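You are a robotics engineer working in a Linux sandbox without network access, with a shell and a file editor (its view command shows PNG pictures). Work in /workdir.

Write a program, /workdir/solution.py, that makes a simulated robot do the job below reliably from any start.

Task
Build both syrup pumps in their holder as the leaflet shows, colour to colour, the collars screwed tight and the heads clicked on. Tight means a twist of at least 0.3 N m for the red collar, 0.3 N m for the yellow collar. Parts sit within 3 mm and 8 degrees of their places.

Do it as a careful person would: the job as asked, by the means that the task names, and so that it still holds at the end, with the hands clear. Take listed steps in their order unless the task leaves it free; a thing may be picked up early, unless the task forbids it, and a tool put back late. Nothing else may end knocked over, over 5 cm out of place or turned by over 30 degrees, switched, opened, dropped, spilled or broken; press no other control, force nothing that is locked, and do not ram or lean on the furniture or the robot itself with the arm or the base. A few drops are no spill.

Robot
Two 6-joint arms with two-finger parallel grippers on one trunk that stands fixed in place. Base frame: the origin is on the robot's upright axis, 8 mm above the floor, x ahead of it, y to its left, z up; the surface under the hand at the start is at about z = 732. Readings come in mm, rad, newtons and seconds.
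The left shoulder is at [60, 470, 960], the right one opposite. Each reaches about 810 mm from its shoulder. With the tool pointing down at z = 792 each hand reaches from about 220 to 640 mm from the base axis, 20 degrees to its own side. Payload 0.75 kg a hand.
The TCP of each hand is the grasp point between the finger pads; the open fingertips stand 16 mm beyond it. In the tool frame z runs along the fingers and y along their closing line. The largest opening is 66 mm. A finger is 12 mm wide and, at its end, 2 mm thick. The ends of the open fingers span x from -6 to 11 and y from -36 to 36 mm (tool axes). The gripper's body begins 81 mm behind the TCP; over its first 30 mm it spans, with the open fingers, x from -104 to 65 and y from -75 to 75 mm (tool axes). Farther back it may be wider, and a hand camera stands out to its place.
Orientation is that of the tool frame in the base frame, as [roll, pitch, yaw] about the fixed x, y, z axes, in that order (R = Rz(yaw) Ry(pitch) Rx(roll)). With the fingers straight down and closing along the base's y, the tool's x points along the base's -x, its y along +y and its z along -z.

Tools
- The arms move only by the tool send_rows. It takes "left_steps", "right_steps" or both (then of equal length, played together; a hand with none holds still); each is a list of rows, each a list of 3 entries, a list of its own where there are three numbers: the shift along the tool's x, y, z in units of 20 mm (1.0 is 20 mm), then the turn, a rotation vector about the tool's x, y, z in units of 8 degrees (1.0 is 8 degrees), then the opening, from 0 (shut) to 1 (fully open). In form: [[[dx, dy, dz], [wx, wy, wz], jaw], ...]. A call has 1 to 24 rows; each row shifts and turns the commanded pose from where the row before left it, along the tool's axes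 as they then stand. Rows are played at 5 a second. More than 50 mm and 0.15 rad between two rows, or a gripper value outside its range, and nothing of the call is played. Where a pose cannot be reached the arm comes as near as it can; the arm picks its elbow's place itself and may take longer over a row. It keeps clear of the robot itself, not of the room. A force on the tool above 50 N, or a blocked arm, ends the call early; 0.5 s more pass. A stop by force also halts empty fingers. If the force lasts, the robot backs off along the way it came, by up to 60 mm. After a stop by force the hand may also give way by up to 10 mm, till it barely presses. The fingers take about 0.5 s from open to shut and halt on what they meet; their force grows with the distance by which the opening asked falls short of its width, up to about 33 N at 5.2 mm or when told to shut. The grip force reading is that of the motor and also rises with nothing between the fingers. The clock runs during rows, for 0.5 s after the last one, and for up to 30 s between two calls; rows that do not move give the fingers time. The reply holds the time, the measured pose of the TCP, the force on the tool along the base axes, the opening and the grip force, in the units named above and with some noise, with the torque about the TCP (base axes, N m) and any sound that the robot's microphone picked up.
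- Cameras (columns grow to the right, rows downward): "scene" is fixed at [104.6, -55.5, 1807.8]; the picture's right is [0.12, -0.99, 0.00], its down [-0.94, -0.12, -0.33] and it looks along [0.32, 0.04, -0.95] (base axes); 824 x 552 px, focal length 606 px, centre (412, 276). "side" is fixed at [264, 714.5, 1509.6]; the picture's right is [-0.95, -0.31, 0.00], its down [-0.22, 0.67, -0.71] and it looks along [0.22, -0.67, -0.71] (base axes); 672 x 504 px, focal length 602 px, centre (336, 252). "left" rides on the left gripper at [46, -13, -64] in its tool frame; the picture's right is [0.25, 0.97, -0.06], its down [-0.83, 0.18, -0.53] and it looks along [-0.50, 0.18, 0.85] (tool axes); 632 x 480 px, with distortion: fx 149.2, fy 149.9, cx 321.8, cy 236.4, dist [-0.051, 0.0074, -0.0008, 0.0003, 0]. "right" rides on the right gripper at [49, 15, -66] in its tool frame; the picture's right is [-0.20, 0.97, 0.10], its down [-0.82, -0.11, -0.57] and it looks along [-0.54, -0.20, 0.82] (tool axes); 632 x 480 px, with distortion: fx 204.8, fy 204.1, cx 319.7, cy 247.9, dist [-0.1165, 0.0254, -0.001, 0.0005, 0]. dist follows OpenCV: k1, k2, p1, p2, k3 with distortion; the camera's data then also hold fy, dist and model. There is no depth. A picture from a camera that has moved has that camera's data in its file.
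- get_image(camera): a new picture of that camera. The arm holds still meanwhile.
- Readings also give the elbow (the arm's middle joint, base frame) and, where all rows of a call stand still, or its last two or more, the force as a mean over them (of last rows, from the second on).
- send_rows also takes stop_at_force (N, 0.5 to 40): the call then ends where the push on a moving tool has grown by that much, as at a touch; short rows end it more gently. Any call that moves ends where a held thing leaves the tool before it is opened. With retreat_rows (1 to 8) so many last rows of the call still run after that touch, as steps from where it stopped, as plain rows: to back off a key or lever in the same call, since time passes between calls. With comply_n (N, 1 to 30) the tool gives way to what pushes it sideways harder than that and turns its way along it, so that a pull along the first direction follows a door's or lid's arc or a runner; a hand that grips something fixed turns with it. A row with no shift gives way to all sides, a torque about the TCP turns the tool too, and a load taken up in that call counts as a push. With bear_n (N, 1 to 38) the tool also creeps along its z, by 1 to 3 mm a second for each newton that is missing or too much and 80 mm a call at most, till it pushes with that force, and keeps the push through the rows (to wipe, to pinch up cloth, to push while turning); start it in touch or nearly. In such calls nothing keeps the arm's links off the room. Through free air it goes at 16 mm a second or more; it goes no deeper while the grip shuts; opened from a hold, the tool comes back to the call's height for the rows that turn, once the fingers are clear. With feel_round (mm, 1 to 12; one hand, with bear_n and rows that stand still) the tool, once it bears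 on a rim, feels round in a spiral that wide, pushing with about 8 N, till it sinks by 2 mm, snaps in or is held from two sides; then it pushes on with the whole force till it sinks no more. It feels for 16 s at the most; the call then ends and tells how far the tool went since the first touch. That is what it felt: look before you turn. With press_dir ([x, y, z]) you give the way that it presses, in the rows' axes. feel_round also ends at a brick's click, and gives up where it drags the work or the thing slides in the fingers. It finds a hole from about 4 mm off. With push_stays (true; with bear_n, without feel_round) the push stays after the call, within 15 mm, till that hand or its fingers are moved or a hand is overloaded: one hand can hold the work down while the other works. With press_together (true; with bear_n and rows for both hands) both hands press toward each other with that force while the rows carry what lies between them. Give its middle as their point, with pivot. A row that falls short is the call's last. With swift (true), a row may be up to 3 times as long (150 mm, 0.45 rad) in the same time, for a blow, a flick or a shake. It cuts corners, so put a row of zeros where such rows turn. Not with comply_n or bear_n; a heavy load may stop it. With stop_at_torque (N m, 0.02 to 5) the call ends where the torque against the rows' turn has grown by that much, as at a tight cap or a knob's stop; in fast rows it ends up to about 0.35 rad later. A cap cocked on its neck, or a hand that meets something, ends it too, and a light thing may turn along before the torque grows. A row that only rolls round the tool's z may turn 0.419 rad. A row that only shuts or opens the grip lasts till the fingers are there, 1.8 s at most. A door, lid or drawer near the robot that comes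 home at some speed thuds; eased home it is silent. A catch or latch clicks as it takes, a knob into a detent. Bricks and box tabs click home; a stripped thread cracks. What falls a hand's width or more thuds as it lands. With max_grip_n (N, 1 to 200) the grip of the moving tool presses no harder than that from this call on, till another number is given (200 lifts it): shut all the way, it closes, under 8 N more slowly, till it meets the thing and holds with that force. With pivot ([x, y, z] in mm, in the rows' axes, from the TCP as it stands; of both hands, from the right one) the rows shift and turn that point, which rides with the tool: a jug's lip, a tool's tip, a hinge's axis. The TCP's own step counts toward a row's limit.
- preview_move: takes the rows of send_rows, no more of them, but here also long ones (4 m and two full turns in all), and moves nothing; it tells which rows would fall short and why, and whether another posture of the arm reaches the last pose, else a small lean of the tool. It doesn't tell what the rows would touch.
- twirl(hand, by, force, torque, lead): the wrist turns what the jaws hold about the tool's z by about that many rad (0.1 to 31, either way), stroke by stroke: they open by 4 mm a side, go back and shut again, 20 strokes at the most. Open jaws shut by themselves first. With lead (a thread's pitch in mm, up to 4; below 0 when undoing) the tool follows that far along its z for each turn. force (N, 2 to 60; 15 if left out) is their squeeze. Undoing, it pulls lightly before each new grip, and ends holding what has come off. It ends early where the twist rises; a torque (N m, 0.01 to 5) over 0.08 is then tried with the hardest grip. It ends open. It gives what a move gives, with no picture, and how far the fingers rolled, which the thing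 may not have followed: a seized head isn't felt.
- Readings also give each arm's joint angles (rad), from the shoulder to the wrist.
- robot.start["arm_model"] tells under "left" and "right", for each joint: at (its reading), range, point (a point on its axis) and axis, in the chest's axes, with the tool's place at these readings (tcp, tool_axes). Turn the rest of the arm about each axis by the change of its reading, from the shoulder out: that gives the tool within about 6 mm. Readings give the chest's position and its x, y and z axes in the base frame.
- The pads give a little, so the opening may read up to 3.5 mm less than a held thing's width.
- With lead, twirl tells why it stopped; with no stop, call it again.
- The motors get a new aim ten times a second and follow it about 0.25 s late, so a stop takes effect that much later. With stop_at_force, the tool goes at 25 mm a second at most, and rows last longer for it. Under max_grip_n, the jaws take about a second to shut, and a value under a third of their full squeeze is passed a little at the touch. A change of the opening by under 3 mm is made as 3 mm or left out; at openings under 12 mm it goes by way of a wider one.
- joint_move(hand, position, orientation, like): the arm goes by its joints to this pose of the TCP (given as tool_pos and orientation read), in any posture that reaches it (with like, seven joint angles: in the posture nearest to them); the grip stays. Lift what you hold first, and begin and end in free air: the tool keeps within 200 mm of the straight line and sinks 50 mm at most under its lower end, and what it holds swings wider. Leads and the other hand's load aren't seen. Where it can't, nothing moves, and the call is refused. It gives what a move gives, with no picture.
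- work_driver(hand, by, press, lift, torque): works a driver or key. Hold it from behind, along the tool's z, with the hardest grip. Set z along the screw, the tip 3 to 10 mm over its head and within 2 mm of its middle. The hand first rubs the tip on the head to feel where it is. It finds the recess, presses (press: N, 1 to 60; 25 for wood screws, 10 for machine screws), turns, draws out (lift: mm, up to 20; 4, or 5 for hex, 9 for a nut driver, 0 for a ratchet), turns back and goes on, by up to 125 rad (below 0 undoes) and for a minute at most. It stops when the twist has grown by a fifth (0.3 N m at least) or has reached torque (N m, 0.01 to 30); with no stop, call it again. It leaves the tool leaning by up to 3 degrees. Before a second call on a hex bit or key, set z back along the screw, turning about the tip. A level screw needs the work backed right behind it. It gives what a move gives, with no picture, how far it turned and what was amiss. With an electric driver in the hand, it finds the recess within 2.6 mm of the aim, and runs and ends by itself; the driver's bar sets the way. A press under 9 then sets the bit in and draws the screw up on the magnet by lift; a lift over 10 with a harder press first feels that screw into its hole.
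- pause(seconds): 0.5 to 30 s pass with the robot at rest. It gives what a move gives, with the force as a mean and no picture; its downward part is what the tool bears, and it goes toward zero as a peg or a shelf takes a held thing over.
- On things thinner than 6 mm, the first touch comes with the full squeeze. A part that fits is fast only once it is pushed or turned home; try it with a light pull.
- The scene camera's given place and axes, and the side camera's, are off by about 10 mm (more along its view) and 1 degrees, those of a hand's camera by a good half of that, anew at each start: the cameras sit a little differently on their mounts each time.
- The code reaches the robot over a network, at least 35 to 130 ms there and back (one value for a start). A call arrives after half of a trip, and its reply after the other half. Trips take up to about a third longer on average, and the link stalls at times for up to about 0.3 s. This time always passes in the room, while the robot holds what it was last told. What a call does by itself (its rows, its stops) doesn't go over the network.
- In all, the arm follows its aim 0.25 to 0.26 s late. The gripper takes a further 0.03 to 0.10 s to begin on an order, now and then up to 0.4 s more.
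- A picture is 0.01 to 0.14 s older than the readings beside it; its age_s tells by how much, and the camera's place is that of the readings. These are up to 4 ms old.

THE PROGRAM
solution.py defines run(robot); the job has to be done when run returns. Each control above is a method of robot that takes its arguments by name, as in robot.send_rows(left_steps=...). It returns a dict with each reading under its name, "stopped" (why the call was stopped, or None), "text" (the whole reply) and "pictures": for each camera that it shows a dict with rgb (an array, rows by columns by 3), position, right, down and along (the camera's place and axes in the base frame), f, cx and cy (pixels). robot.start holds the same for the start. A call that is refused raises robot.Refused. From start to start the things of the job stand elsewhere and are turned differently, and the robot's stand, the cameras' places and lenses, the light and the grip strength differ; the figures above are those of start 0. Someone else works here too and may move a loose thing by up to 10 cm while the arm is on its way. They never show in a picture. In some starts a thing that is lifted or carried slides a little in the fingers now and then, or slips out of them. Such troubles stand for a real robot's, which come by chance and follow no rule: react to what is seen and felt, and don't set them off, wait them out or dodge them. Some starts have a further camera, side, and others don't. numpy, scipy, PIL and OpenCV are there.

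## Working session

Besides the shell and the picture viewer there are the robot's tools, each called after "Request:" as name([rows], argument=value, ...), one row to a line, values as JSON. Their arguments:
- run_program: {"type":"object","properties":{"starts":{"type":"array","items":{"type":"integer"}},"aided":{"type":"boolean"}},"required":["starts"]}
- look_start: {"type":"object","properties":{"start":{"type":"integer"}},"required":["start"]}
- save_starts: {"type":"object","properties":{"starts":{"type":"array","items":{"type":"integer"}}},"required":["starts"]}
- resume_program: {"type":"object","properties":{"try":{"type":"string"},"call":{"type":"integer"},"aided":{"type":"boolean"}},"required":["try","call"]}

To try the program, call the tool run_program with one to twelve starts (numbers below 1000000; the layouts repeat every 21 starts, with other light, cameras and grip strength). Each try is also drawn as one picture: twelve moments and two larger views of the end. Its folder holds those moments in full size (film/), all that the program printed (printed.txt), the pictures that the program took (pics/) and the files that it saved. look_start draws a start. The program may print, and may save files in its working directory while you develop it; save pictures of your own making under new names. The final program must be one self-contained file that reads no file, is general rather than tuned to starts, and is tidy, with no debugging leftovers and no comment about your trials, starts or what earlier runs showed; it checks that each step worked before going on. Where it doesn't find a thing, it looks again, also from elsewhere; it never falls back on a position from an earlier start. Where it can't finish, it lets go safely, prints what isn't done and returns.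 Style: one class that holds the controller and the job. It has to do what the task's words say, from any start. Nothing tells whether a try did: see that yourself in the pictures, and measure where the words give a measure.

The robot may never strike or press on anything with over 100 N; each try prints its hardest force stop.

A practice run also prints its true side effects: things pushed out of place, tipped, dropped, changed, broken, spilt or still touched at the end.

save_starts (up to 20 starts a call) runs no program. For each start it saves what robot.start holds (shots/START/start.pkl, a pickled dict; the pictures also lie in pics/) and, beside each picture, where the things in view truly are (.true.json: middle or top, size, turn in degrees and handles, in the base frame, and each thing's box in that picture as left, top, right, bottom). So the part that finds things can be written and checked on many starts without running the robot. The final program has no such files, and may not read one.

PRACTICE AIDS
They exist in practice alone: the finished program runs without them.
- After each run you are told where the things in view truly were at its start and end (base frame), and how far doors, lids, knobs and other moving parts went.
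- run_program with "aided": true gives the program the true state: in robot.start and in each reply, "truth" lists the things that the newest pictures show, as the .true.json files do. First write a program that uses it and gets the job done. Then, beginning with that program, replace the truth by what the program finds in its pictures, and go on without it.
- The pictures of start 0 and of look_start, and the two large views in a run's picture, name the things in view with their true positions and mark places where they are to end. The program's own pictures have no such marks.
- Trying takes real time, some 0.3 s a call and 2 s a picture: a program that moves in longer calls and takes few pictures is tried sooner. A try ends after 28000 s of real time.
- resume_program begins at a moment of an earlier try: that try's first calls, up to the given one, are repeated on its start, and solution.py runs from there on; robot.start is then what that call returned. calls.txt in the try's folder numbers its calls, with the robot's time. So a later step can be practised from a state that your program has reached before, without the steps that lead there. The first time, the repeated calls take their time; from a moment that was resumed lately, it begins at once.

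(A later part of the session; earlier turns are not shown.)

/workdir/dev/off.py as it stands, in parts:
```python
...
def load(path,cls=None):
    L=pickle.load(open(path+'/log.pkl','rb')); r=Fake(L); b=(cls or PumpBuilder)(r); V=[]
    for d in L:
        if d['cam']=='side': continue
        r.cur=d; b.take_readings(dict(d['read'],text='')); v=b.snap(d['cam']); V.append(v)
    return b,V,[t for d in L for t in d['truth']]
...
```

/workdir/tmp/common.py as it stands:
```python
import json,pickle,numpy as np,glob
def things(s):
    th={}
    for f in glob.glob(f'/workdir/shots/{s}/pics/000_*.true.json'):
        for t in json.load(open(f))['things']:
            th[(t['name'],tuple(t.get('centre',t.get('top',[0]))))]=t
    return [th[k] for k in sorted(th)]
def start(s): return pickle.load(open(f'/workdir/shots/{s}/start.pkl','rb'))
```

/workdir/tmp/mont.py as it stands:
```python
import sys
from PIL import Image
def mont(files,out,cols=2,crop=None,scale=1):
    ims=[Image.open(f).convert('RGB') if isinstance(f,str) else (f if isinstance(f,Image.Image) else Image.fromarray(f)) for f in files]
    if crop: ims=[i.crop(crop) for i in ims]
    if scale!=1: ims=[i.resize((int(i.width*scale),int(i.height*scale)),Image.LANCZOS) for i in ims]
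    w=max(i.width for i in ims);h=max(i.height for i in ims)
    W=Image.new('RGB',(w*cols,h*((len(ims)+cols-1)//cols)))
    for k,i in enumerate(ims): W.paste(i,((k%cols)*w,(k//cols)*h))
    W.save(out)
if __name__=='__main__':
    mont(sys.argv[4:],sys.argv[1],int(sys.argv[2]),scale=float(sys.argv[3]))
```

```bash
cd /workdir && cat src/60_handle.py src/70_job.py
```

```text
    # ------------------------------------------------------------ choosing grasps

    def stack(self, colour):
        return [thing for thing in self.things if thing.pump == colour]

    def fitted(self, kind, colour):
        return next((thing for thing in self.stack(colour) if thing.kind == kind), None)

    def seat(self, kind, colour):
        """The upright pose in which a part is to rest in its pump."""
        holder = self.all_of('holder')[0]
        if kind == 'holder':
            return holder.pose @ shift(self.scale * (50 if colour == holder.colour else -50) * Y)
        base = self.fitted(PARTS[kind].on, colour)
        under = base.pose if base else self.seat(PARTS[kind].on, colour)
        return shift(apply(under, self.scale * PARTS[kind].seat * Z)) @ turn(2, yaw_of(holder.pose))

    def mouth(self, colour):
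        """The top of a pump as it stands: what the next part goes into or over."""
        return max([apply(self.seat('holder', colour), self.scale * 35 * Z)] + [
            apply(thing.pose, self.scale * model(thing.kind, thing.colour).box[-1, 2] * Z)
            for thing in self.stack(colour)], key=lambda point: point[2])

    def drop_off(self, kind, colour):
        """Where a part is let go in its pump, and how far it has to come down to there."""
        pose = shift(self.scale * PARTS[kind].drop * Z) @ self.seat(kind, colour)
        return pose, max(self.mouth(colour)[2] - pose[2, 3], 0) + 25

    def opening_for(self, thing):
        return self.scale * PARTS[thing.kind].width + JAW_ROOM

    def grasps(self, thing, pose):
        """Tool poses, by tilt and heading, that hold a thing which has this pose."""
        tools = pose @ shift(self.scale * PARTS[thing.kind].grip * Z) @ attitude(HEADINGS, TILTS)
        ground = apply(pose, self.scale * skin(thing.kind, thing.colour))[:, 2].min()
        lowest = apply(tools, FINGERTIPS)[..., 2].min(-1)
        tools[..., 2, 3] += np.maximum(np.clip(ground, 0, 11) + 1 - lowest, 0)
        return tools

    def grasp_merits(self, thing, tools, relief, rise=HOVER):
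        """The merits of these grasps, by arm, tilt and heading."""
        across = abs(np.sin(HEADINGS)) * (thing.kind == 'head')     # keeps the pads off the spout
        allowed = ((abs(tools[..., 2, 1]) < 0.1) & (across < 0.9)
                   & (abs(TILTS) <= np.radians(PARTS[thing.kind].tilt)))
        return np.array([self.merits(arm, tools, self.opening_for(thing), relief, rise, allowed)
                         for arm in self.arms.values()]) - 8 * np.maximum(across - 0.65, 0)

    def picks(self, thing, relief):
        """Merits and tool poses for picking a thing up, and whether they hold it firmly."""
        options = []
        for short in (0, 0.5, 1):
            tools = self.grasps(thing, thing.pose) @ shift(-short * PARTS[thing.kind].slack * Z)
            options.append((self.grasp_merits(thing, tools, relief) - 6 * short, tools, not short))
            if options[-1][0].max() > AWKWARD:
                break
        return max(options, key=lambda option: option[0].max())

    def place_merits(self, thing, merits):
        """What each grasp is worth at a place where the thing may be turned by its period."""
        return np.max([np.roll(merits, k, -1)
                       for k in range(0, len(HEADINGS), PARTS[thing.kind].period // 10)], 0)

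    def stopovers(self, thing, relief):
        """Poses on free spots of the table in which a thing can be put down for another grasp."""
        room = MAP_CELL * cv2.distanceTransform(np.uint8(relief[..., 0] < 1), cv2.DIST_L2, 3)
        rows, columns = np.mgrid[:MAP_SIZE[1], :MAP_SIZE[0]]
        spots = MAP_CORNER + MAP_CELL * np.dstack([columns, rows])
        pockets = [self.seat('holder', colour)[:2, 3] for colour in COLOURS]
        room = np.minimum.reduce([room] + [norm(spots - pocket, axis=2) - 70 for pocket in pockets])
        shape, poses = model(thing.kind, thing.colour), []
        for wish in ((360, 0), (360, 160), (360, -160)):
            cost = norm(spots - wish, axis=2) + 8 * np.maximum(shape.radius + 30 - room, 0)
            spot = shift(*spots.reshape(-1, 2)[cost.argmin()], 0)
            poses += [spot @ turn(2, yaw) for yaw in HEADINGS[:PARTS[thing.kind].period // 10:4]]
            if self.pose_of(thing)[2, 2] < 0.7:
                poses += [spot @ turn(2, yaw) @ self.resting(thing, pitch) for yaw in HEADINGS[::6]
                          for pitch in LOOKS[thing.kind].rests if pitch % 180]
        return poses

    def plan(self, thing, colour, direct=True):
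        """The best (merit, arm, tool pose, stopover or None) to get a loose thing into its pump."""
        relief = self.relief([thing])
        goal, rise = self.drop_off(thing.kind, colour)
        picks, tools, firm = self.picks(thing, relief)
        places = self.place_merits(thing, self.grasp_merits(
            thing, self.grasps(thing, goal), self.relief([thing] + self.stack(colour)), rise))
        options = [(picks + places, None)] if direct and firm else []
        if not options or options[0][0].max() < AWKWARD:
            for pose in self.stopovers(thing, relief):
                there = self.grasp_merits(thing, self.grasps(thing, pose), relief)
                onward = max((there + places).max(), -50 + 10 * pose[2, 2]) - STOPOVER_COST
                options.append((picks + self.place_merits(thing, there) + onward, pose))
        merits, stopover = max(options, key=lambda option: option[0].max())
        arm, *grasp = np.unravel_index(merits.argmax(), merits.shape)
        return merits.max(), list(self.arms.values())[arm], tools[tuple(grasp)], stopover

    # ------------------------------------------------------------ handling

    def grips(self, arm):
        width = self.scale * PARTS[arm.held.kind].width
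        return 0.7 * width - 3 < arm.width < width + 4

    def approach(self, arm, thing, tool):
        """Brings the open fingers round a thing, following it as the camera sees it better."""
        grip = self.scale * PARTS[thing.kind].grip * Z
        offset = shift(-apply(thing.pose, grip)) @ tool

        def above(rise):
            return shift(apply(thing.pose, grip) + rise * Z) @ offset

        self.rest(self.other(arm))
        self.travel(arm, above(HOVER), self.opening_for(thing))
        for rise in (24, 8, 0):
            if rise and self.look(thing, arm) < SEEN:
                self.forget(thing)
                raise RuntimeError(f'the {thing.kind} is not where it was seen')
            self.sink(arm, above(rise))
        self.settle(arm, above(0), tolerance=0.9)

    def pick(self, arm, thing, tool):
        self.approach(arm, thing, tool)
        self.set_jaws(arm, 0, max_grip_n=PARTS[thing.kind].force)
        self.hand_over(thing, arm)
        self.loosen([thing], (0.7, 1.5, 0.7), (0.03, 0.05, 0.06), self.tool(arm) @ shift(PAD))
        for rack in self.all_of('rack'):
            if (abs(apply(inverse(rack.pose), self.middle_of(thing))) < (140, 60, 80)).all():
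                self.loosen([rack], (2, 2, 0), (0, 0, 0.015))
        self.lift(arm, 25)
        if not self.grips(arm):
            raise RuntimeError(f'the fingers missed the {thing.kind}')
        self.look(thing, arm)

    def lift(self, arm, rise):
        self.glide(arm, self.raised(arm, self.tool(arm, arm.aim), rise), 12)

    def release(self, arm, rise=40):
        self.hand_over(arm.held, None)
        self.set_jaws(arm, arm.width + JAW_ROOM + 2)
        self.lift(arm, rise)

    def bring(self, arm, goal, rise, ignore=()):
        """Carries the held thing to rise above a goal.  Gives the yaw there that suits the arm."""
        thing = arm.held
        goals = goal @ turn(2, HEADINGS[::PARTS[thing.kind].period // 10])
        tools = goals @ inverse(thing.pose)
        merits = self.merits(arm, shift(3 * Z) @ tools, self.opening_for(thing),
                             self.relief(ignore), rise - 10)
        if merits.max() == -np.inf:
            raise RuntimeError(f'the {thing.kind} sits in the fingers in a way that is of no use')
        tool = tools[merits.argmax()]
        self.travel(arm, shift(rise * Z) @ tool)
        self.watch(arm, goal[:3, 3] + (rise - 25) * Z, [shift((rise + 20) * Z) @ tool, tool])
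        self.check_held(arm)
        return shift(-goal[:3, 3]) @ goals[merits.argmax()]

    def lower(self, arm, end, stir=0):
        """Goes down to a pose in short steps, stirring where it is held up.  Gives what's left."""
        start, stalls = self.tool(arm, arm.aim), 0
        left = self.tool(arm)[2, 3] - end[2, 3]
        while left > (1 if stalls < 2 else 3) and stalls < 5:
            height = max(left - 9, -2 * stalls)
            aim = between(end, start, [np.clip(height / max((start - end)[2, 3], 1), 0, 1)])[0]
            aim[2, 3] = end[2, 3] + height
            self.correct(arm, arm.held.pose[:3, 3], (0.5, 0.5, 0))
            self.glide(arm, aim)
            if stalls > 1 and stir:
                self.play(arm, [self.joints_for(arm, shift(stir * stalls * turn(2, a)[:3, 0]) @ aim)
                                for a in HEADINGS[::4]] + [arm.aim])
            before, left = left, self.tool(arm)[2, 3] - end[2, 3]
            stalls = stalls + 1 if before - left < 2 else 0
        return left

    def set_down(self, arm, pose):
        thing = arm.held
        pose = shift(pose[:3, 3]) @ self.bring(arm, pose, 35)
        self.sink(arm, shift(12 * Z) @ pose @ inverse(thing.pose), thing.pose[:3, 3])
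        self.check_held(arm)
        self.sink(arm, shift(5 * Z) @ pose @ inverse(thing.pose), thing.pose[:3, 3])
        self.lower(arm, shift(-0.5 * Z) @ pose @ inverse(thing.pose))
        self.release(arm)
        self.put(thing, shift((thing.pose - pose)[:3, 3] * (1, 1, 0)) @ pose,
                 (2, 2, 0.4), (0.004, 0.004, 0.05))
        if self.look(thing, self.other(arm), arm) < SEEN:
            self.forget(thing)

    def insert(self, arm, colour):
        """Lines the held part up with its pump and lowers it to where it is let go."""
        thing, other = arm.held, self.other(arm)
        lead = self.scale * PARTS[thing.kind].lead * Z
        yaw = self.bring(arm, *self.drop_off(thing.kind, colour), self.stack(colour))

        def over_mouth(gap):
            return shift(self.mouth(colour) + gap * Z - lead) @ yaw @ inverse(thing.pose)

        def goal():
            return shift(self.drop_off(thing.kind, colour)[0][:3, 3]) @ yaw

        for gap in (13, 5):
            self.sink(arm, over_mouth(gap), apply(thing.pose, lead))
        self.check_held(arm)
        self.settle(arm, over_mouth(5), apply(thing.pose, lead))
        self.lower(arm, goal() @ inverse(thing.pose), stir=0.7)
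        self.shake_up(colour)
        self.look(thing, other, arm)
        error = untwist(inverse(goal()) @ self.pose_of(thing))
        if norm(error[:3]) > 4.5 or norm(error[3:5]) > 0.15 or not self.grips(arm):
            raise RuntimeError(f'the {thing.kind} did not go in')

    def shake_up(self, colour):
        """A pump has play in its pocket, and its parts in one another."""
        if self.stack(colour):
            self.loosen(self.stack(colour), (0.5, 0.5, 0.1), (0.006, 0.006, 0.015),
                        self.seat('bottle', colour))
        for thing in self.stack(colour):
            self.loosen([thing], 0.3, 0.006 * (thing.kind != 'bottle'))

    def recover(self):
        """After a setback: hands up and away, and what they have lost is missing again."""
        for arm in self.arms.values():
            if arm.held and not self.grips(arm):
                self.forget(arm.held)
            if not arm.held and arm.opening == 0:
                self.set_jaws(arm, arm.width + JAW_ROOM)
            if self.tool(arm)[2, 3] < 220:
                self.lift(arm, 50)
        for thing in self.landmarks():
            if thing.arm is None and thing.kind != 'holder':
                self.loosen([thing], (1, 1, 0), (0, 0, 0.01))

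    def put_away(self, arm):
        """Sets the held thing down wherever the grasp allows."""
        thing, relief = arm.held, self.relief()
        spins = turn(2, HEADINGS[::PARTS[thing.kind].period // 10]) @ inverse(thing.pose)
        self.set_down(arm, max(self.stopovers(thing, relief), key=lambda pose: self.merits(
            arm, shift(3 * Z) @ pose @ spins, self.opening_for(thing), relief, HOVER).max()))

    def withdraw(self):
        for hand in ('left', 'right', 'left'):               # either may be in the other's way
            self.rest(self.arms[hand])

    # ------------------------------------------------------------ the steps of the job

    def check_seated(self, thing, arm, rise=0):
        """Sees that a part which was let go is in its seat, or at most rise above it."""
        seat = self.seat(thing.kind, thing.pump)
        self.loosen([thing], 1, 0.02)
        if self.look(thing, self.other(arm), arm) < SEEN:
            self.forget(thing)
            raise RuntimeError(f'the {thing.kind} is not in its pump')
        error = untwist(inverse(seat) @ thing.pose)[:3]
        if norm(error[:2]) > 3.5 or not -4 < error[2] < rise + 2.5 or thing.pose[2, 2] < 0.99:
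            thing.pump = None
            raise RuntimeError(f'the {thing.kind} sits askew')

    def check_ball(self, ball, arm):
        """Looks down the barrel; a ball that isn't seen there is looked for outside."""
        colour = ball.pump
        stances = [(distance, 0, tilt) for distance in (130, 160) for tilt in (20, 35, 50)]
        inside = self.middle_of(ball) + corners((-1, -1, 0), (1, 1, 1))[None] * np.c_[0:6][:, None]
        if self.vantage(arm, self.mouth(colour), stances, 0):
            view = self.snap(arm.hand)
            self.absorb(view, self.landmarks())
            if np.mean(self.hues_at(view, inside) == HUES.index('blue')) < 0.1:
                self.forget(ball)
                raise RuntimeError('the ball is not in its barrel')

    def twist_on(self, arm, thing):
        """The torque, in N m, with which a thing resists turning clockwise about its axis."""
        lever = (self.tool(arm) - self.pose_of(thing))[:3, 3] / 1000
        return arm.torque[2] + np.cross(lever, arm.force)[2]

    def swing(self, arm, tool, start, end):
        """Turns a tool pose about the upright through its pads, from one angle to another."""
        centre = shift(apply(tool, PAD))
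        angles = np.linspace(start, end, int(abs(end - start) / 0.1) + 3)[1:]
        self.play(arm, [self.joints_for(arm, pose)
                        for pose in centre @ turn(2, angles) @ inverse(centre) @ tool])

    def plan_strokes(self, thing):
        """The arm, first tool pose and angle of the best clockwise stroke on a fitted part."""
        tools = self.grasps(thing, thing.pose)
        merits = self.grasp_merits(thing, tools, self.relief(self.stack(thing.pump)))
        merits[:, abs(TILTS[:, 0]) > 0.8] = -np.inf
        worst = np.minimum.accumulate([np.roll(merits, k, -1) for k in range(13)])[1:]
        worst += 3 * np.log(np.arange(1, 13))[:, None, None, None]
        steps, arm, *grasp = np.unravel_index(worst.argmax(), worst.shape)
        return list(self.arms.values())[arm], tools[tuple(grasp)], HEADINGS[steps + 1]

    def stroke(self, arm, collar, tool, span, twists):
        """Turns the collar until it is tight, by span at most.  Gives the angle that it went."""
        angle = 0
        while angle < span and not self.is_tight(twists):
            rising = len(twists) > 4 and twists[-1] > np.median(twists) + 0.15
            step = min(np.radians(3 if rising else 11), span - angle + 1e-6)
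            self.swing(arm, tool, -angle, -angle - step)
            angle += step
            twists.append(self.twist_on(arm, collar))
        return angle

    def is_tight(self, twists):
        """Well over the twist asked for, or over it for a while, as when the pads slip."""
        gains = np.array(twists[-4:]) - np.median(twists or 0)
        return len(twists) > 4 and (gains[-1] > 1.7 * TIGHT or np.sum(gains > TIGHT) >= 3)

    def tighten(self, collar):
        upright = shift(collar.pose[:3, 3]) @ turn(2, yaw_of(collar.pose))
        self.put(collar, upright, 0.7, 0.01)
        arm, tool, span = self.plan_strokes(collar)
        offset, twists, total = shift(-upright[:3, 3]) @ tool, [], 0
        self.approach(arm, collar, tool)
        while True:
            tool = shift(collar.pose[:3, 3] - 1.5 * Z) @ offset
            self.set_jaws(arm, 0, max_grip_n=PARTS['collar'].force)
            angle = self.stroke(arm, collar, tool, span, twists)
            total += angle
            self.set_jaws(arm, self.opening_for(collar))
            self.shake_up(collar.pump)
            if self.is_tight(twists) or total > 22:
                break
            self.swing(arm, tool, -angle, 0)
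            self.loosen([collar], (0.5, 0.5, 1), 0)
            self.look(collar, arm)
            self.sink(arm, shift(collar.pose[:3, 3]) @ offset)
        self.lift(arm, HOVER + 10)
        self.check_seated(collar, arm)
        if not self.is_tight(twists):
            collar.pump = None
            raise RuntimeError('the collar does not get tight')

    def press(self, arm):
        """Pushes the held head straight down, harder step by step, until it clicks."""
        line = self.tool(arm, arm.aim)
        for _ in range(24):
            rates = jacobian(arm.joints, PAD)
            on_line = self.joints_for(arm, shift((self.tool(arm) - line)[2, 3] * Z) @ line)
            arm.trim = (arm.trim + 0.6 * (on_line - arm.joints) - 1.5 * rates[2] / STIFFNESS
                        - inverse(rates)[:, 2])
            self.play(arm, [arm.aim])
            if self.clicked or arm.force[2] > 42:
                break

    def aim_spout(self, head, arm):
        """Turns the held head, which sits on its plunger, until its spout points the right way."""
        for _ in range(3):
            self.loosen([head], 0.5, (0.01, 0.01, 0.1))
            self.look(head, self.other(arm), arm)
            error = wrap(yaw_of(self.all_of('holder')[0].pose) - yaw_of(self.pose_of(head)))
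            if abs(error) < np.radians(2.5):
                break
            self.swing(arm, self.tool(arm, arm.aim), 0, np.clip(error, -0.3, 0.3))

    def mount(self, arm, colour):
        """Puts the held part into its pump, fastens it and checks the result."""
        thing = arm.held
        self.clicked = False
        self.insert(arm, colour)
        if thing.kind == 'head':
            relaxed = arm.trim
            if not self.clicked:
                self.press(arm)
            arm.trim = relaxed
            self.glide(arm, shift(-self.scale * PARTS['head'].drop * Z) @ self.tool(arm, arm.aim))
            if not self.clicked:
                raise RuntimeError('the head did not click')
            self.aim_spout(thing, arm)
        self.release(arm, HOVER + 10 if thing.kind == 'collar' else 40)
        thing.pump = colour
        if thing.kind in ('ball', 'spring'):
            self.put(thing, self.seat(thing.kind, colour), 0, 0)
        else:
            self.check_seated(thing, arm, 8 * (thing.kind == 'collar'))
        if thing.kind == 'ball':
            self.check_ball(thing, arm)
        if thing.kind == 'collar':
            self.tighten(thing)

    def loose_parts(self):
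        return [thing for thing in self.things if thing.kind in PARTS and not thing.pump]

    def ease(self, thing, ignore=(), planned=()):
        return self.picks(thing, self.relief([thing, *ignore], planned))[0].max()

    def in_the_way(self):
        """A part that stands in a pocket of the holder, or that the pumps would shut in."""
        pumps = [Record(slot=None, kind=kind, colour=colour, pose=self.seat(kind, colour), arm=None)
                 for kind in ('bottle', 'collar', 'head') for colour in COLOURS]
        for thing in self.loose_parts():
            cloud = apply(thing.pose, self.scale * skin(thing.kind, thing.colour))
            gap = min(abs(apply(inverse(self.seat('holder', colour)), cloud)[:, :2]).max(1).min()
                      for colour in COLOURS)
            later = self.ease(thing, self.loose_parts(), pumps)
            if thing.kind != 'bottle' and (gap < 36 * self.scale or later < AWKWARD
                                           and later < self.ease(thing, self.loose_parts()) - 1):
                return thing
        return None

    def first_to_move(self, thing):
        """The thing itself, or a part next to it that leaves the hand no room."""
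        if self.ease(thing) > AWKWARD:
            return thing
        return max([thing] + self.loose_parts(),
                   key=lambda one: self.ease(thing, [one]) + STOPOVER_COST * (one is thing))

    def choose(self, kind, colour):
        """The loose part for a pump; of two alike, the one that leaves the better for the other."""
        for thing in list(self.missing):
            if thing in self.missing and thing.kind == kind and thing.colour in (None, colour):
                self.look_for(thing)
        loose = [one for one in self.all_of(kind) if not one.pump and one.colour in (None, colour)]
        if len(loose) < 2:
            return loose[0]
        colours = sorted(COLOURS, key=lambda one: one != colour)
        return max(loose, loose[::-1], key=lambda pair: sum(
            max(self.plan(*move)[0], -99) for move in zip(pair, colours)))[0]

    def advance(self, kind, colour):
        """Makes the next move toward fitting a part."""
        part = self.choose(kind, colour)
        thing = self.first_to_move(kind == 'bottle' and self.in_the_way() or part)
        merit, arm, tool, stopover = self.plan(thing, thing.colour or colour, thing is part)
        if merit == -np.inf:
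            self.forget(thing)
            raise RuntimeError(f'no hand can take the {thing.kind} as it lies')
        self.pick(arm, thing, tool)
        if stopover is None:
            self.mount(arm, colour)
        else:
            self.set_down(arm, stopover)

    def fit(self, kind, colour):
        """Fits one part, trying again after setbacks."""
        for attempt in range(14):
            holding = next((arm for arm in self.arms.values() if arm.held), None)
            try:
                if not holding:
                    self.advance(kind, colour)
                elif holding.held.kind == kind and attempt % 3:
                    self.mount(holding, colour)
                else:
                    self.put_away(holding)
                if self.fitted(kind, colour):
                    return
            except RuntimeError as setback:
                print(f'{colour} pump: {setback}; trying again')
                self.recover()
        raise LookupError(f'the {kind} of the {colour} pump could not be fitted')

    def build(self):
        steps = list(itertools.product(ORDER, COLOURS))
        try:
            self.survey()
            while steps:
                self.fit(*steps[0])
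                steps.pop(0)
            print('Both pumps are built.')
        except (LookupError, RuntimeError, self.robot.Refused) as trouble:
            print(f'Stopped: {trouble}. Not done:',
                  ', '.join(f'{colour} {kind}' for kind, colour in steps))
        with suppress(RuntimeError, self.robot.Refused):
            for arm in self.arms.values():
                if arm.held:
                    self.put_away(arm)
            self.withdraw()


def run(robot):
    PumpBuilder(robot).build()
```

```bash
cd /workdir && cat dev/harness.py dev/show.py dev/sub.py dev/build.sh dev/stub.py
```

```text
"""dev wrapper: logging, checkpoints, truth"""
import os; os.environ['OPENBLAS_NUM_THREADS']='1'
import sys,pickle,time,re,json,traceback; sys.path[:0]=['/workdir/dev','/workdir/tmp']
from off import *
cv2.setNumThreads(1)
class Proxy:
    def __init__(s,r,n=0): s.r=r; s.n=n; s.start=r.start; s.Refused=r.Refused; s.truth=r.start.get('truth') or []; s.rgb=None; s.known=[]
    def __getattr__(s,name):
        f=getattr(s.r,name)
        def g(**kw):
            s.n+=1; out=f(**kw)
            if name=='get_image': s.truth=out.get('truth') or []; s.rgb=out['pictures'][kw['camera']]['rgb']; s.known=s.truth+s.known[:150]
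            else:
                if out.get('stopped'): print(f'  [{s.n}] STOP',out['stopped'])
                ex=[l for l in out['text'].split('\n') if not re.match(r'(left|right)(_| joints allow)|time_s|chest',l) and l.strip()]
                ex=[l for l in ex if not re.match(r'\d+ rows? (was |were )?played\.?$|Done\.?$',l)]
                if ex and s.verbose: print(f'  [{s.n}]',' | '.join(ex)[:400])
            return out
        return g
    verbose=True
def dump(b,path,**extra):
    d={k:v for k,v in b.__dict__.items() if k not in('robot','lenses','reply','views')}
    pickle.dump((d,{k:Record(**{a:x for a,x in vars(l).items() if a!='rays'}) for k,l in b.lenses.items()},extra),open(path,'wb'))
def restore(cls,path,robot=None):
    d,L,extra=pickle.load(open(path,'rb')); b=cls.__new__(cls); b.__dict__.update(d); b.robot=robot; b.views=[]
    b.lenses={k:make_lens(dict(rgb=np.zeros((l.size[1],l.size[0])),dist=l.dist,f=l.focal[0],fy=l.focal[1],cx=l.centre[0]+.5,cy=l.centre[1]+.5)) for k,l in L.items()}
    return b,extra
class Dev(PumpBuilder):
    def checkpoint(s,tag=''):
        dump(s,f'ck_{s.robot.n}.pkl'); s.say('CHECKPOINT',tag)
    def snap(s,camera):
        v=super().snap(camera); v.n=s.robot.n; os.makedirs('v',exist_ok=True)
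        cv2.imwrite(f'v/{v.n}.jpg',s.robot.rgb[...,::-1],[cv2.IMWRITE_JPEG_QUALITY,97,cv2.IMWRITE_JPEG_SAMPLING_FACTOR,cv2.IMWRITE_JPEG_SAMPLING_FACTOR_444])
        dump(s,f'v/{v.n}.pkl',camera=camera,joints=v.joints,widths=v.widths); return v
    def centre(s,t):
        m=model(t.kind,t.colour); return apply(s.pose_of(t),m.middle*s.scale)-s.stand.pose[:3,3]
    def err(s,t):
        c=s.centre(t); T=[x for x in s.robot.truth if t.kind in x['name']]
        return (min(T,key=lambda x:norm(x['centre']-c)),c) if T else (None,c)
    def tr(s,t):
        x,c=s.err(t); P=s.pose_of(t)
        out=f"{t.kind} at {P[:3,3].round(1)} ax {np.degrees(np.arcsin(P[:2,2])).round(1)}"+(f' yaw {np.degrees(yaw_of(P)):.0f}' if t.kind in('head','bottle') else '')
        return out+(f" ERR {(x['centre']-c).round(1)}"+(f" tyaw {x['yaw']}" if t.kind in('head','bottle') else '') if x else '')
    def say(s,*a): print(f'[{s.robot.n} {s.reply["time_s"]:.0f}s]',*a)
    def look(s,t,*arms):
        s.tries=[]; before=t.pose; r=super().look(t,*arms); d=untwist(inverse(before)@t.pose)
        s.say(f'  look{len(arms)} {r:.2f}',np.round(s.tries,2).tolist(),s.tr(t),f'moved {norm(d[:3]):.1f} {np.degrees(norm(d[3:])):.1f}'); return r
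    tries=[]
    def confirm(s,*a):
        r=super().confirm(*a); s.tries.append(r); return r
    def find(s,t,V):
        s.tries=[]; r=super().find(t,V)
        if len(V)>1: s.robot.truth=list(s.robot.known); s.say(f'find {r:.2f}',s.tr(t) if r else t.kind+' MISSING')
        return r
    def plan(s,t,c,direct=True):
        t0=time.time(); r=super().plan(t,c,direct); s.say('plan',t.kind,c,f'{r[0]:.1f}',r[1].hand,f'tilt {np.degrees(np.arccos(-r[2][2,2])):.0f}',None if r[3] is None else untwist(r[3]),f'{time.time()-t0:.1f}s'); return r
    def set_jaws(s,a,o,**k):
        super().set_jaws(a,o,**k)
        if o==0: s.say('  grip',a.width,s.reply[a.hand+'_grasp_force'])
    def settle(s,a,T,point=PAD,tolerance=.6):
        n=s.robot.n; e0=apply(s.tool(a),point)-apply(T,point); super().settle(a,T,point,tolerance); s.say('  settle',e0.round(1),'->',(apply(s.tool(a),point)-apply(T,point)).round(1),s.robot.n-n)
    trace=None
    def play(s,a,path,**k):
        try: super().play(a,path,**k)
        finally:
            if s.trace is not None: s.trace.append((s.tool(a)[2,3],a.force[2]))
    def lower(s,a,end,*x,**k):
        s.trace=[]; r=super().lower(a,end,*x,**k); s.say('  lower',*[f'{z-end[2,3]:.1f}/{f:.0f}N' for z,f in s.trace],'xy',(s.tool(a)-end)[:2,3].round(1)); s.trace=None; return r
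    def press(s,a,*x):
        s.trace=[]; z0=s.tool(a)[2,3]; r=super().press(a,*x); s.say('  press',*[f'{z-z0:.1f}/{f:.0f}N' for z,f in s.trace]); s.trace=None; return r
    def stroke(s,a,c,T,span,tw):
        n=len(tw); r=super().stroke(a,c,T,span,tw); s.say('  stroke',a.hand,f'{np.degrees(r):.0f}',*[int(100*x) for x in tw[n:]],'w',a.width,'off',(s.tool(a)-s.tool(a,a.aim))[:3,3].round(1)); return r
    def vantage(s,a,*x):
        r=super().vantage(a,*x)
        if not r: s.say('  no vantage',a.hand)
        return r
    resumed=False
    def survey(s):
        if not s.resumed: super().survey(); s.say('scale',round(s.scale,3),s.all_of('holder')[0].colour)
    def fit(s,k,c):
        if s.fitted(k,c): return
        s.checkpoint(f'{k} {c}'); super().fit(k,c)
def main(robot,cls=Dev):
    import resource
    out=sys.stdout; sys.stdout=open('log.txt','w',buffering=1); st=os.getcwd().split('start')[-1]
    try:
        if robot.start['time_s']>1:
            path=json.load(open('/workdir/dev/resume.json'))[st]; b,_=restore(cls,path,Proxy(robot,int(path.split('_')[-1][:-4]))); b.resumed=True; b.take_readings(robot.start)
        else: b=cls(Proxy(robot))
        b.build()
    except Exception: traceback.print_exc(file=sys.stdout)
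    u=resource.getrusage(0); print('END cpu',round(u.ru_utime),'MB',u.ru_maxrss//1000); sys.stdout=out
def load_view(run,n,cls=None):
    b,e=restore(cls or PumpBuilder,f'{run}/v/{n}.pkl'); return b,view_of(b,run,n)
def view_of(b,run,n):
    e=pickle.load(open(f'{run}/v/{n}.pkl','rb'))[2]; rgb=np.ascontiguousarray(cv2.imread(f'{run}/v/{n}.jpg')[...,::-1]); v=Record(lens=b.lenses[e['camera']],rgb=rgb,n=n,**e)
    v.image,v.table=develop(rgb,v.lens,b.camera_pose(v)); v.hues=classify(v.image,v.table); return v
import sys; sys.path.insert(0,'/workdir/dev')
from harness import *
import glob
# show.py half RUN:kind:n1,n2r,n3p ... : crops around the held/nearest thing (r raw, p overlay before absorbing, h hues)
os.system('rm -f /workdir/tmp/a.png'); half=int(sys.argv[1]); ims=[]
for arg in sys.argv[2:]:
  run,kind,ns=arg.split(':'); run=glob.glob('/workdir/runs/'+run.replace('_','*start'))[0]
  for n in ns.split(','):
    mode=n.lstrip('0123456789'); n=int(n.rstrip('rph')); n=min((int(f[:-4]) for f in os.listdir(run+'/v')),key=lambda m:abs(m-n-.1))
    b,v=load_view(run,n); W=b.landmarks()
    if mode=='': R=b.absorb(v,W); print(n,v.camera,' '.join(f'{o.thing.kind[:4]}{o.score:.2f}/{b.likeness(v,o):.2f}/{o.length:.0f}' for o in R if o.thing.kind==kind))
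    k=max(1,round(180/half)) if half else 1
    im=cv2.resize(np.clip(v.rgb*(120/np.percentile(v.rgb,70)),0,255).astype(np.uint8),None,fx=k,fy=k,interpolation=cv2.INTER_CUBIC) if mode=='r' else overlay(b,v,b.things+b.fingers(v),k=k)
    if mode=='h': im=cv2.resize(np.uint8([(0,0,255),(255,0,0),(255,255,0),(160,110,50),(0,0,0),(255,255,255),(90,120,140)])[v.hues],None,fx=k,fy=k,interpolation=cv2.INTER_NEAREST)
    if half:
        C=b.camera_pose(v); t=min(b.all_of(kind) or [t for t in b.missing if t.kind==kind],key=lambda t:min(norm(b.pose_of(t)[:3,3]-b.tool(a)[:3,3]) for a in b.arms.values() if a.held or norm(b.tool(a)[:2,3]-(270,500*a.side))>60))
        u=np.clip(project(v.lens,apply(inverse(C)@b.pose_of(t),model(t.kind,t.colour).middle*b.scale*(1.4 if kind in('barrel','bottle') else 1))),half,v.lens.size-half).astype(int)
        im=im[(u[1]-half)*k:(u[1]+half)*k,(u[0]-half)*k:(u[0]+half)*k]
    ims.append(im)
mont(ims,'/workdir/tmp/a.png',min(len(ims),4 if half else 2))
import glob
def sub(old,new,count=1):
    hits=[(f,open(f).read()) for f in sorted(glob.glob('/workdir/src/*.py'))]
    n=sum(t.count(old) for f,t in hits)
    assert n==count or (count==0 and n>0), (n,old)
    for f,t in hits:
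        if old in t: open(f,'w').write(t.replace(old,new))
#!/bin/sh
cd /workdir; cat src/[0-9]*.py > dev/sol.py
import sys
sys.path.insert(0,'/workdir/dev')
from harness import main
def run(robot):
    main(robot)
```

```bash
cd /workdir && export OPENBLAS_NUM_THREADS=1 && cat dev/off.py && python dev/show.py 0 018_1:ball:203r,203p 018_4:ball:209r,209p; grep -n "" runs/018_start1/log.txt | sed -n '/CHECKPOINT ball red/,+30p'
```

```text
import sys,pickle,time; sys.path[:0]=['/workdir/dev','/workdir/tmp']
from sol import *
import sol
from common import things as truth_things
from mont import mont
np.set_printoptions(precision=2,suppress=True,linewidth=200)
SC={0: 1.048, 1: 1.07, 2: 1.009, 3: 1.048, 4: 0.961, 5: 1.04, 6: 0.93, 7: 0.943, 8: 0.974, 9: 0.952, 10: 1.0, 11: 0.978, 12: 0.939, 13: 1.035, 14: 0.935, 15: 1.07, 16: 0.957, 17: 0.97, 18: 1.057, 19: 1.022, 20: 1.078}
class Fake:
    def __init__(s,L):
        s.L=L; rd=dict(L[0]['read']); pics={}
        for c in ('scene','left','right'):
            d=next(d for d in L if d['cam']==c); pics[c]=d
            if c!='scene': rd.update({k:v for k,v in d['read'].items() if k.startswith(c)})
        s.start=dict(rd,pictures=pics,text='')
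    def get_image(s,camera): return {'pictures':{camera:s.cur}}
def load(path,cls=None):
    L=pickle.load(open(path+'/log.pkl','rb')); r=Fake(L); b=(cls or PumpBuilder)(r); V=[]
    for d in L:
        if d['cam']=='side': continue
        r.cur=d; b.take_readings(dict(d['read'],text='')); v=b.snap(d['cam']); V.append(v)
    return b,V,[t for d in L for t in d['truth']]
def truth(s,extra=()):
    T=[]
    for t in list(truth_things(s%21))+list(extra):
        if not any(u['name']==t['name'] and norm(np.subtract(u['centre'],t['centre'])[:2])<15 for u in T): T.append(t)
    return T
def unopp(im): return np.clip(cv2.transform(im,np.linalg.inv(OPPONENT))*1.25,0,255).astype(np.uint8)
def overlay(b,v,wanted=None,k=1,box=None):
    d,seen=b.sight(v,wanted or b.things); im=cv2.resize(unopp(v.image),None,fx=k,fy=k,interpolation=cv2.INTER_CUBIC)
    for o in seen:
        for u in o.pixels:
            x,y=np.round((u+.5)*k-.5).astype(int); im[y,x]=(0,255,0)
    return im if box is None else im[box[1]*k:box[3]*k,box[0]*k:box[2]*k]
def true_poses(T,sc):
    zs={}
    out=[]
    for t in T:
        n=t['name'].split(); kind=n[-1]; col={'red':'red','strawberry':'red','mango':'yellow','yellow':'yellow'}.get(n[0]); yaw=np.radians(t['yaw']); c=np.array(t['centre'],float)
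        if kind=='head': c=c+turn(2,yaw)[:3,1]*13.5*sc; yaw+=np.pi/2
        if kind=='leaflet': yaw+=np.pi/2; c=c-turn(2,yaw)[:3,0]*t['size'][1]/2
        if kind=='rack':
            bb=min((np.array(x['centre'])-c for x in T if 'ball' in x['name']),key=norm)
            if bb@turn(2,yaw)[:3,0]<0: yaw+=np.pi
        out.append((kind,col,shift(c[0],c[1],19.3*sc*(kind=='ball'))@turn(2,yaw)))
    return out
76:[175 293s] CHECKPOINT ball red
77:[175 293s] plan ball red -1.6 left tilt 25 None 0.1s
78:[175 293s] plan ball yellow -1.0 right tilt 15 None 0.1s
79:[175 293s] plan ball red -2.5 right tilt 35 None 0.1s
80:[175 293s] plan ball yellow -3.4 left tilt 45 None 0.1s
81:[175 293s] plan ball red -1.6 left tilt 25 None 0.1s
82:[178 302s]   look1 0.87 [0.87] ball at [563.  161.3  20.6] ax [-0.  0.] ERR [ 7.  -7.3  0.9] moved 0.2 0.1
83:[180 304s]   look1 0.86 [0.86] ball at [563.  161.4  20.6] ax [-0.  0.] ERR [ 7.  -7.4  0.9] moved 0.2 0.0
84:[185 310s]   settle [-1.1  0.2 -1.7] -> [ 0.1  0.1 -4.4] 3
85:[186 311s]   grip 11.6 12.7
86:[188 313s]   look1 0.17 [0.17, 0.17, 0.17] ball at [564.  160.6  47.4] ax [0.  0.7] ERR [ 8.  -6.6  1.1] moved 0.0 0.1
87:[192 322s]   look2 0.55 [0.55, 0.56, 0.55] ball at [516.1  27.3 145.4] ax [0.7 0.1] ERR [ 5.8 -6.3  1. ] moved 1.1 0.5
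88:[196 325s]   look2 0.45 [0.45, 0.45, 0.45] ball at [515.3  26.6 122.1] ax [ 0.3 -0.1] ERR [ 5.7 -6.6  1.4] moved 0.1 0.1
89:[196 325s]   settle [-0.2  0.4 -0.3] -> [-0.2  0.4 -0.3] 0
90:[197 326s]   lower -1.7/2N xy [-0.5  0.7]
91:[199 326s]   look2 0.43 [0.43, 0.45, 0.45] ball at [515.   26.7 118.1] ax [ 0.5 -0.3] ERR [ 5.  -6.6  1.4] moved 0.1 0.1
92:red pump: the ball is not in its barrel; trying again
93:[221 384s] find 0.00 ball MISSING
94:[268 496s] find 0.00 ball MISSING
95:[312 601s] find 0.00 ball MISSING
96:Stopped: a ball is not to be found. Not done: red ball, yellow ball, red spring, yellow spring, red plunger, yellow plunger, red collar, yellow collar, red head, yellow head
97:END cpu 62 MB 415
```

View /workdir/tmp/a.png

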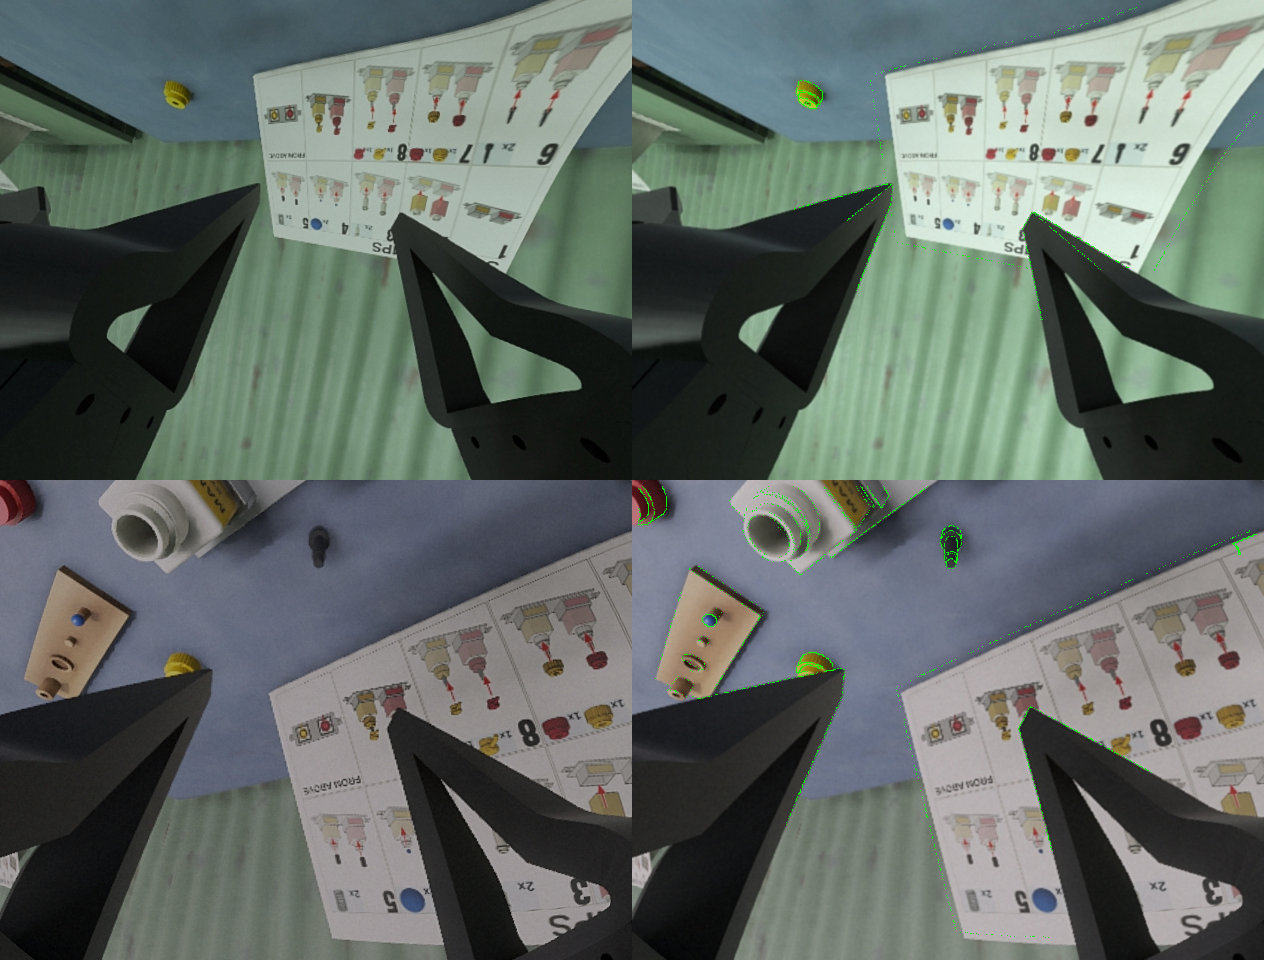

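```bash
cd /workdir && export OPENBLAS_NUM_THREADS=1 && python dev/show.py 45 018_1:ball:178r,180r,180,188r 018_4:ball:186r,188r,188,194r 018_7:ball:219r,221r,221,229r; sed -n '/CHECKPOINT ball red/,+14p' runs/018_start4/log.txt;  sed -n '/CHECKPOINT ball red/,+14p' runs/018_start7/log.txt; python - <<'E'
import json,glob
for s in (0,1,4,7):
    f=glob.glob(f'/workdir/shots/{s}/pics/*scene.true.json')[0]
    T=json.load(open(f))
    T=T if isinstance(T,list) else T.get('things',T)
    for t in T:
        if 'ball' in t['name'] or 'rack' in t['name']: print(s,t)
E
```

```text
180 left ball0.93/0.84/83
188 left ball0.81/0.84/90
221 left ball0.91/0.83/87
[183 294s] CHECKPOINT ball red
[183 294s] plan ball red -6.0 right tilt 50 None 0.1s
[183 294s] plan ball yellow -2.7 left tilt 15 None 0.1s
[183 294s] plan ball red -1.1 left tilt 0 None 0.1s
[183 294s] plan ball yellow -3.4 right tilt 30 None 0.1s
[183 294s] plan ball red -1.1 left tilt 0 None 0.1s
[186 304s]   look1 0.84 [0.84] ball at [464.3 280.6  18.5] ax [-0. -0.] ERR [-7.3  4.4 -0.5] moved 0.1 0.1
[188 306s]   look1 0.74 [0.74] ball at [464.4 280.5  18.5] ax [-0. -0.] ERR [-7.4  4.5 -0.5] moved 0.1 0.1
[190 309s]   settle [-0.8 -0.1  0.2] -> [-0.8 -0.1  0.2] 0
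[191 310s]   grip 10.2 10.6
[193 312s]   look1 0.07 [0.07, 0.07, 0.07] ball at [464.7 279.7  44. ] ax [-0.2  0. ] ERR [-7.7  3.3  0. ] moved 0.0 0.1
[197 321s]   look2 0.24 [0.18, 0.18, 0.24] ball at [484.8 132.1 133.3] ax [-0.1 -0. ] ERR [-7.8  3.9 -0.2] moved 0.5 0.1
[201 324s]   look2 0.27 [0.27, 0.27, 0.27] ball at [484.6 131.9 112.2] ax [-0.4  0.2] ERR [-7.5  4.  -0.2] moved 0.1 0.1
[202 326s]   settle [ 0.3 -1.1  1.8] -> [-0.4 -0.  -0.4] 1
[203 326s]   lower 0.4/4N xy [-0.4  0.4]
[216 341s] CHECKPOINT ball red
[216 341s] plan ball red -5.1 right tilt 45 None 0.1s
[216 341s] plan ball yellow -1.5 left tilt 15 None 0.1s
[216 341s] plan ball red -0.8 left tilt 5 None 0.1s
[216 341s] plan ball yellow -3.1 right tilt 30 None 0.1s
[216 341s] plan ball red -0.8 left tilt 5 None 0.1s
[219 351s]   look1 0.86 [0.86] ball at [516.9 278.4  18.3] ax [-0. -0.] ERR [-7.9  3.6 -0.5] moved 0.1 0.1
[221 353s]   look1 0.83 [0.83] ball at [516.9 278.4  18.3] ax [-0. -0.] ERR [-7.9  3.6 -0.5] moved 0.1 0.1
[225 357s]   settle [-1.3  0.6 -0.1] -> [-0.2  0.2 -3.5] 2
[226 359s]   grip 10.1 17.2
[228 360s]   look1 0.16 [0.16, 0.16, 0.16] ball at [520.8 276.7  44.8] ax [-0.6  0.2] ERR [-7.7  4.2 -1. ] moved 0.0 0.0
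[232 369s]   look2 0.11 [0.11, 0.11, 0.11] ball at [493.1 119.3 130. ] ax [ 0. -0.] ERR [-6.1  4.7 -0.2] moved 0.0 0.0
red pump: the ball has shifted in the fingers; trying again
[237 374s]   look2 0.12 [0.12, 0.12, 0.12] ball at [491.  119.6 130.5] ax [-0.1 -0.1] ERR [-6.   3.4 -0.7] moved 0.0 0.0
red pump: the ball has shifted in the fingers; trying again
0 {'name': 'valve ball', 'centre': [486.0, 160.0, 759.0], 'size': [13.0, 13.0, 13.0], 'yaw': -78.0, 'tilt': 0, 'foot_top_z': [752.0, 765.0]}
0 {'name': 'valve ball', 'centre': [596.0, -268.0, 759.0], 'size': [13.0, 13.0, 13.0], 'yaw': -88.0, 'tilt': 0, 'foot_top_z': [752.0, 765.0], 'box': [560, 224, 567, 230]}
0 {'name': 'drying rack', 'centre': [600.0, -357.0, 750.0], 'size': [241.0, 73.0, 36.0], 'yaw': -88.0, 'tilt': 0, 'foot_top_z': [732.0, 768.0], 'box': [544, 212, 673, 251]}
0 {'name': 'drying rack', 'centre': [467.0, 247.0, 750.0], 'size': [241.0, 73.0, 36.0], 'yaw': -78.0, 'tilt': 0, 'foot_top_z': [732.0, 768.0], 'box': [218, 239, 348, 274]}
1 {'name': 'valve ball', 'centre': [570.0, 154.0, 772.0], 'size': [13.0, 13.0, 13.0], 'yaw': -116.0, 'tilt': 0, 'foot_top_z': [766.0, 778.0], 'box': [299, 277, 306, 284]}
1 {'name': 'valve ball', 'centre': [490.0, -215.0, 772.0], 'size': [13.0, 13.0, 13.0], 'yaw': -90.0, 'tilt': 0, 'foot_top_z': [766.0, 778.0], 'box': [484, 220, 490, 226]}
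1 {'name': 'drying rack', 'centre': [490.0, -306.0, 763.0], 'size': [246.0, 75.0, 36.0], 'yaw': -90.0, 'tilt': 0, 'foot_top_z': [745.0, 781.0], 'box': [462, 162, 573, 250]}
1 {'name': 'drying rack', 'centre': [611.0, 235.0, 763.0], 'size': [246.0, 75.0, 36.0], 'yaw': -116.0, 'tilt': 0, 'foot_top_z': [745.0, 781.0], 'box': [194, 264, 321, 310]}
4 {'name': 'valve ball', 'centre': [457.0, 285.0, 758.0], 'size': [12.0, 12.0, 12.0], 'yaw': -83.0, 'tilt': 0, 'foot_top_z': [752.0, 764.0]}
4 {'name': 'valve ball', 'centre': [515.0, -136.0, 758.0], 'size': [12.0, 12.0, 12.0], 'yaw': -74.0, 'tilt': 0, 'foot_top_z': [752.0, 764.0], 'box': [516, 339, 523, 346]}
4 {'name': 'drying rack', 'centre': [447.0, 365.0, 750.0], 'size': [221.0, 67.0, 33.0], 'yaw': -83.0, 'tilt': 0, 'foot_top_z': [734.0, 767.0], 'box': [275, 121, 376, 216]}
4 {'name': 'drying rack', 'centre': [538.0, -214.0, 750.0], 'size': [221.0, 67.0, 33.0], 'yaw': -74.0, 'tilt': 0, 'foot_top_z': [734.0, 767.0], 'box': [494, 320, 619, 424]}
7 {'name': 'valve ball', 'centre': [509.0, 282.0, 764.0], 'size': [11.0, 11.0, 11.0], 'yaw': -67.0, 'tilt': 0, 'foot_top_z': [758.0, 769.0], 'box': [446, 354, 452, 360]}
7 {'name': 'valve ball', 'centre': [571.0, -94.0, 764.0], 'size': [11.0, 11.0, 11.0], 'yaw': -78.0, 'tilt': 0, 'foot_top_z': [758.0, 769.0], 'box': [239, 319, 245, 325]}
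7 {'name': 'drying rack', 'centre': [477.0, 356.0, 756.0], 'size': [217.0, 66.0, 32.0], 'yaw': -67.0, 'tilt': 0, 'foot_top_z': [740.0, 772.0], 'box': [431, 331, 552, 376]}
7 {'name': 'drying rack', 'centre': [588.0, -172.0, 756.0], 'size': [217.0, 66.0, 32.0], 'yaw': -78.0, 'tilt': 0, 'foot_top_z': [740.0, 772.0], 'box': [141, 293, 263, 342]}
```

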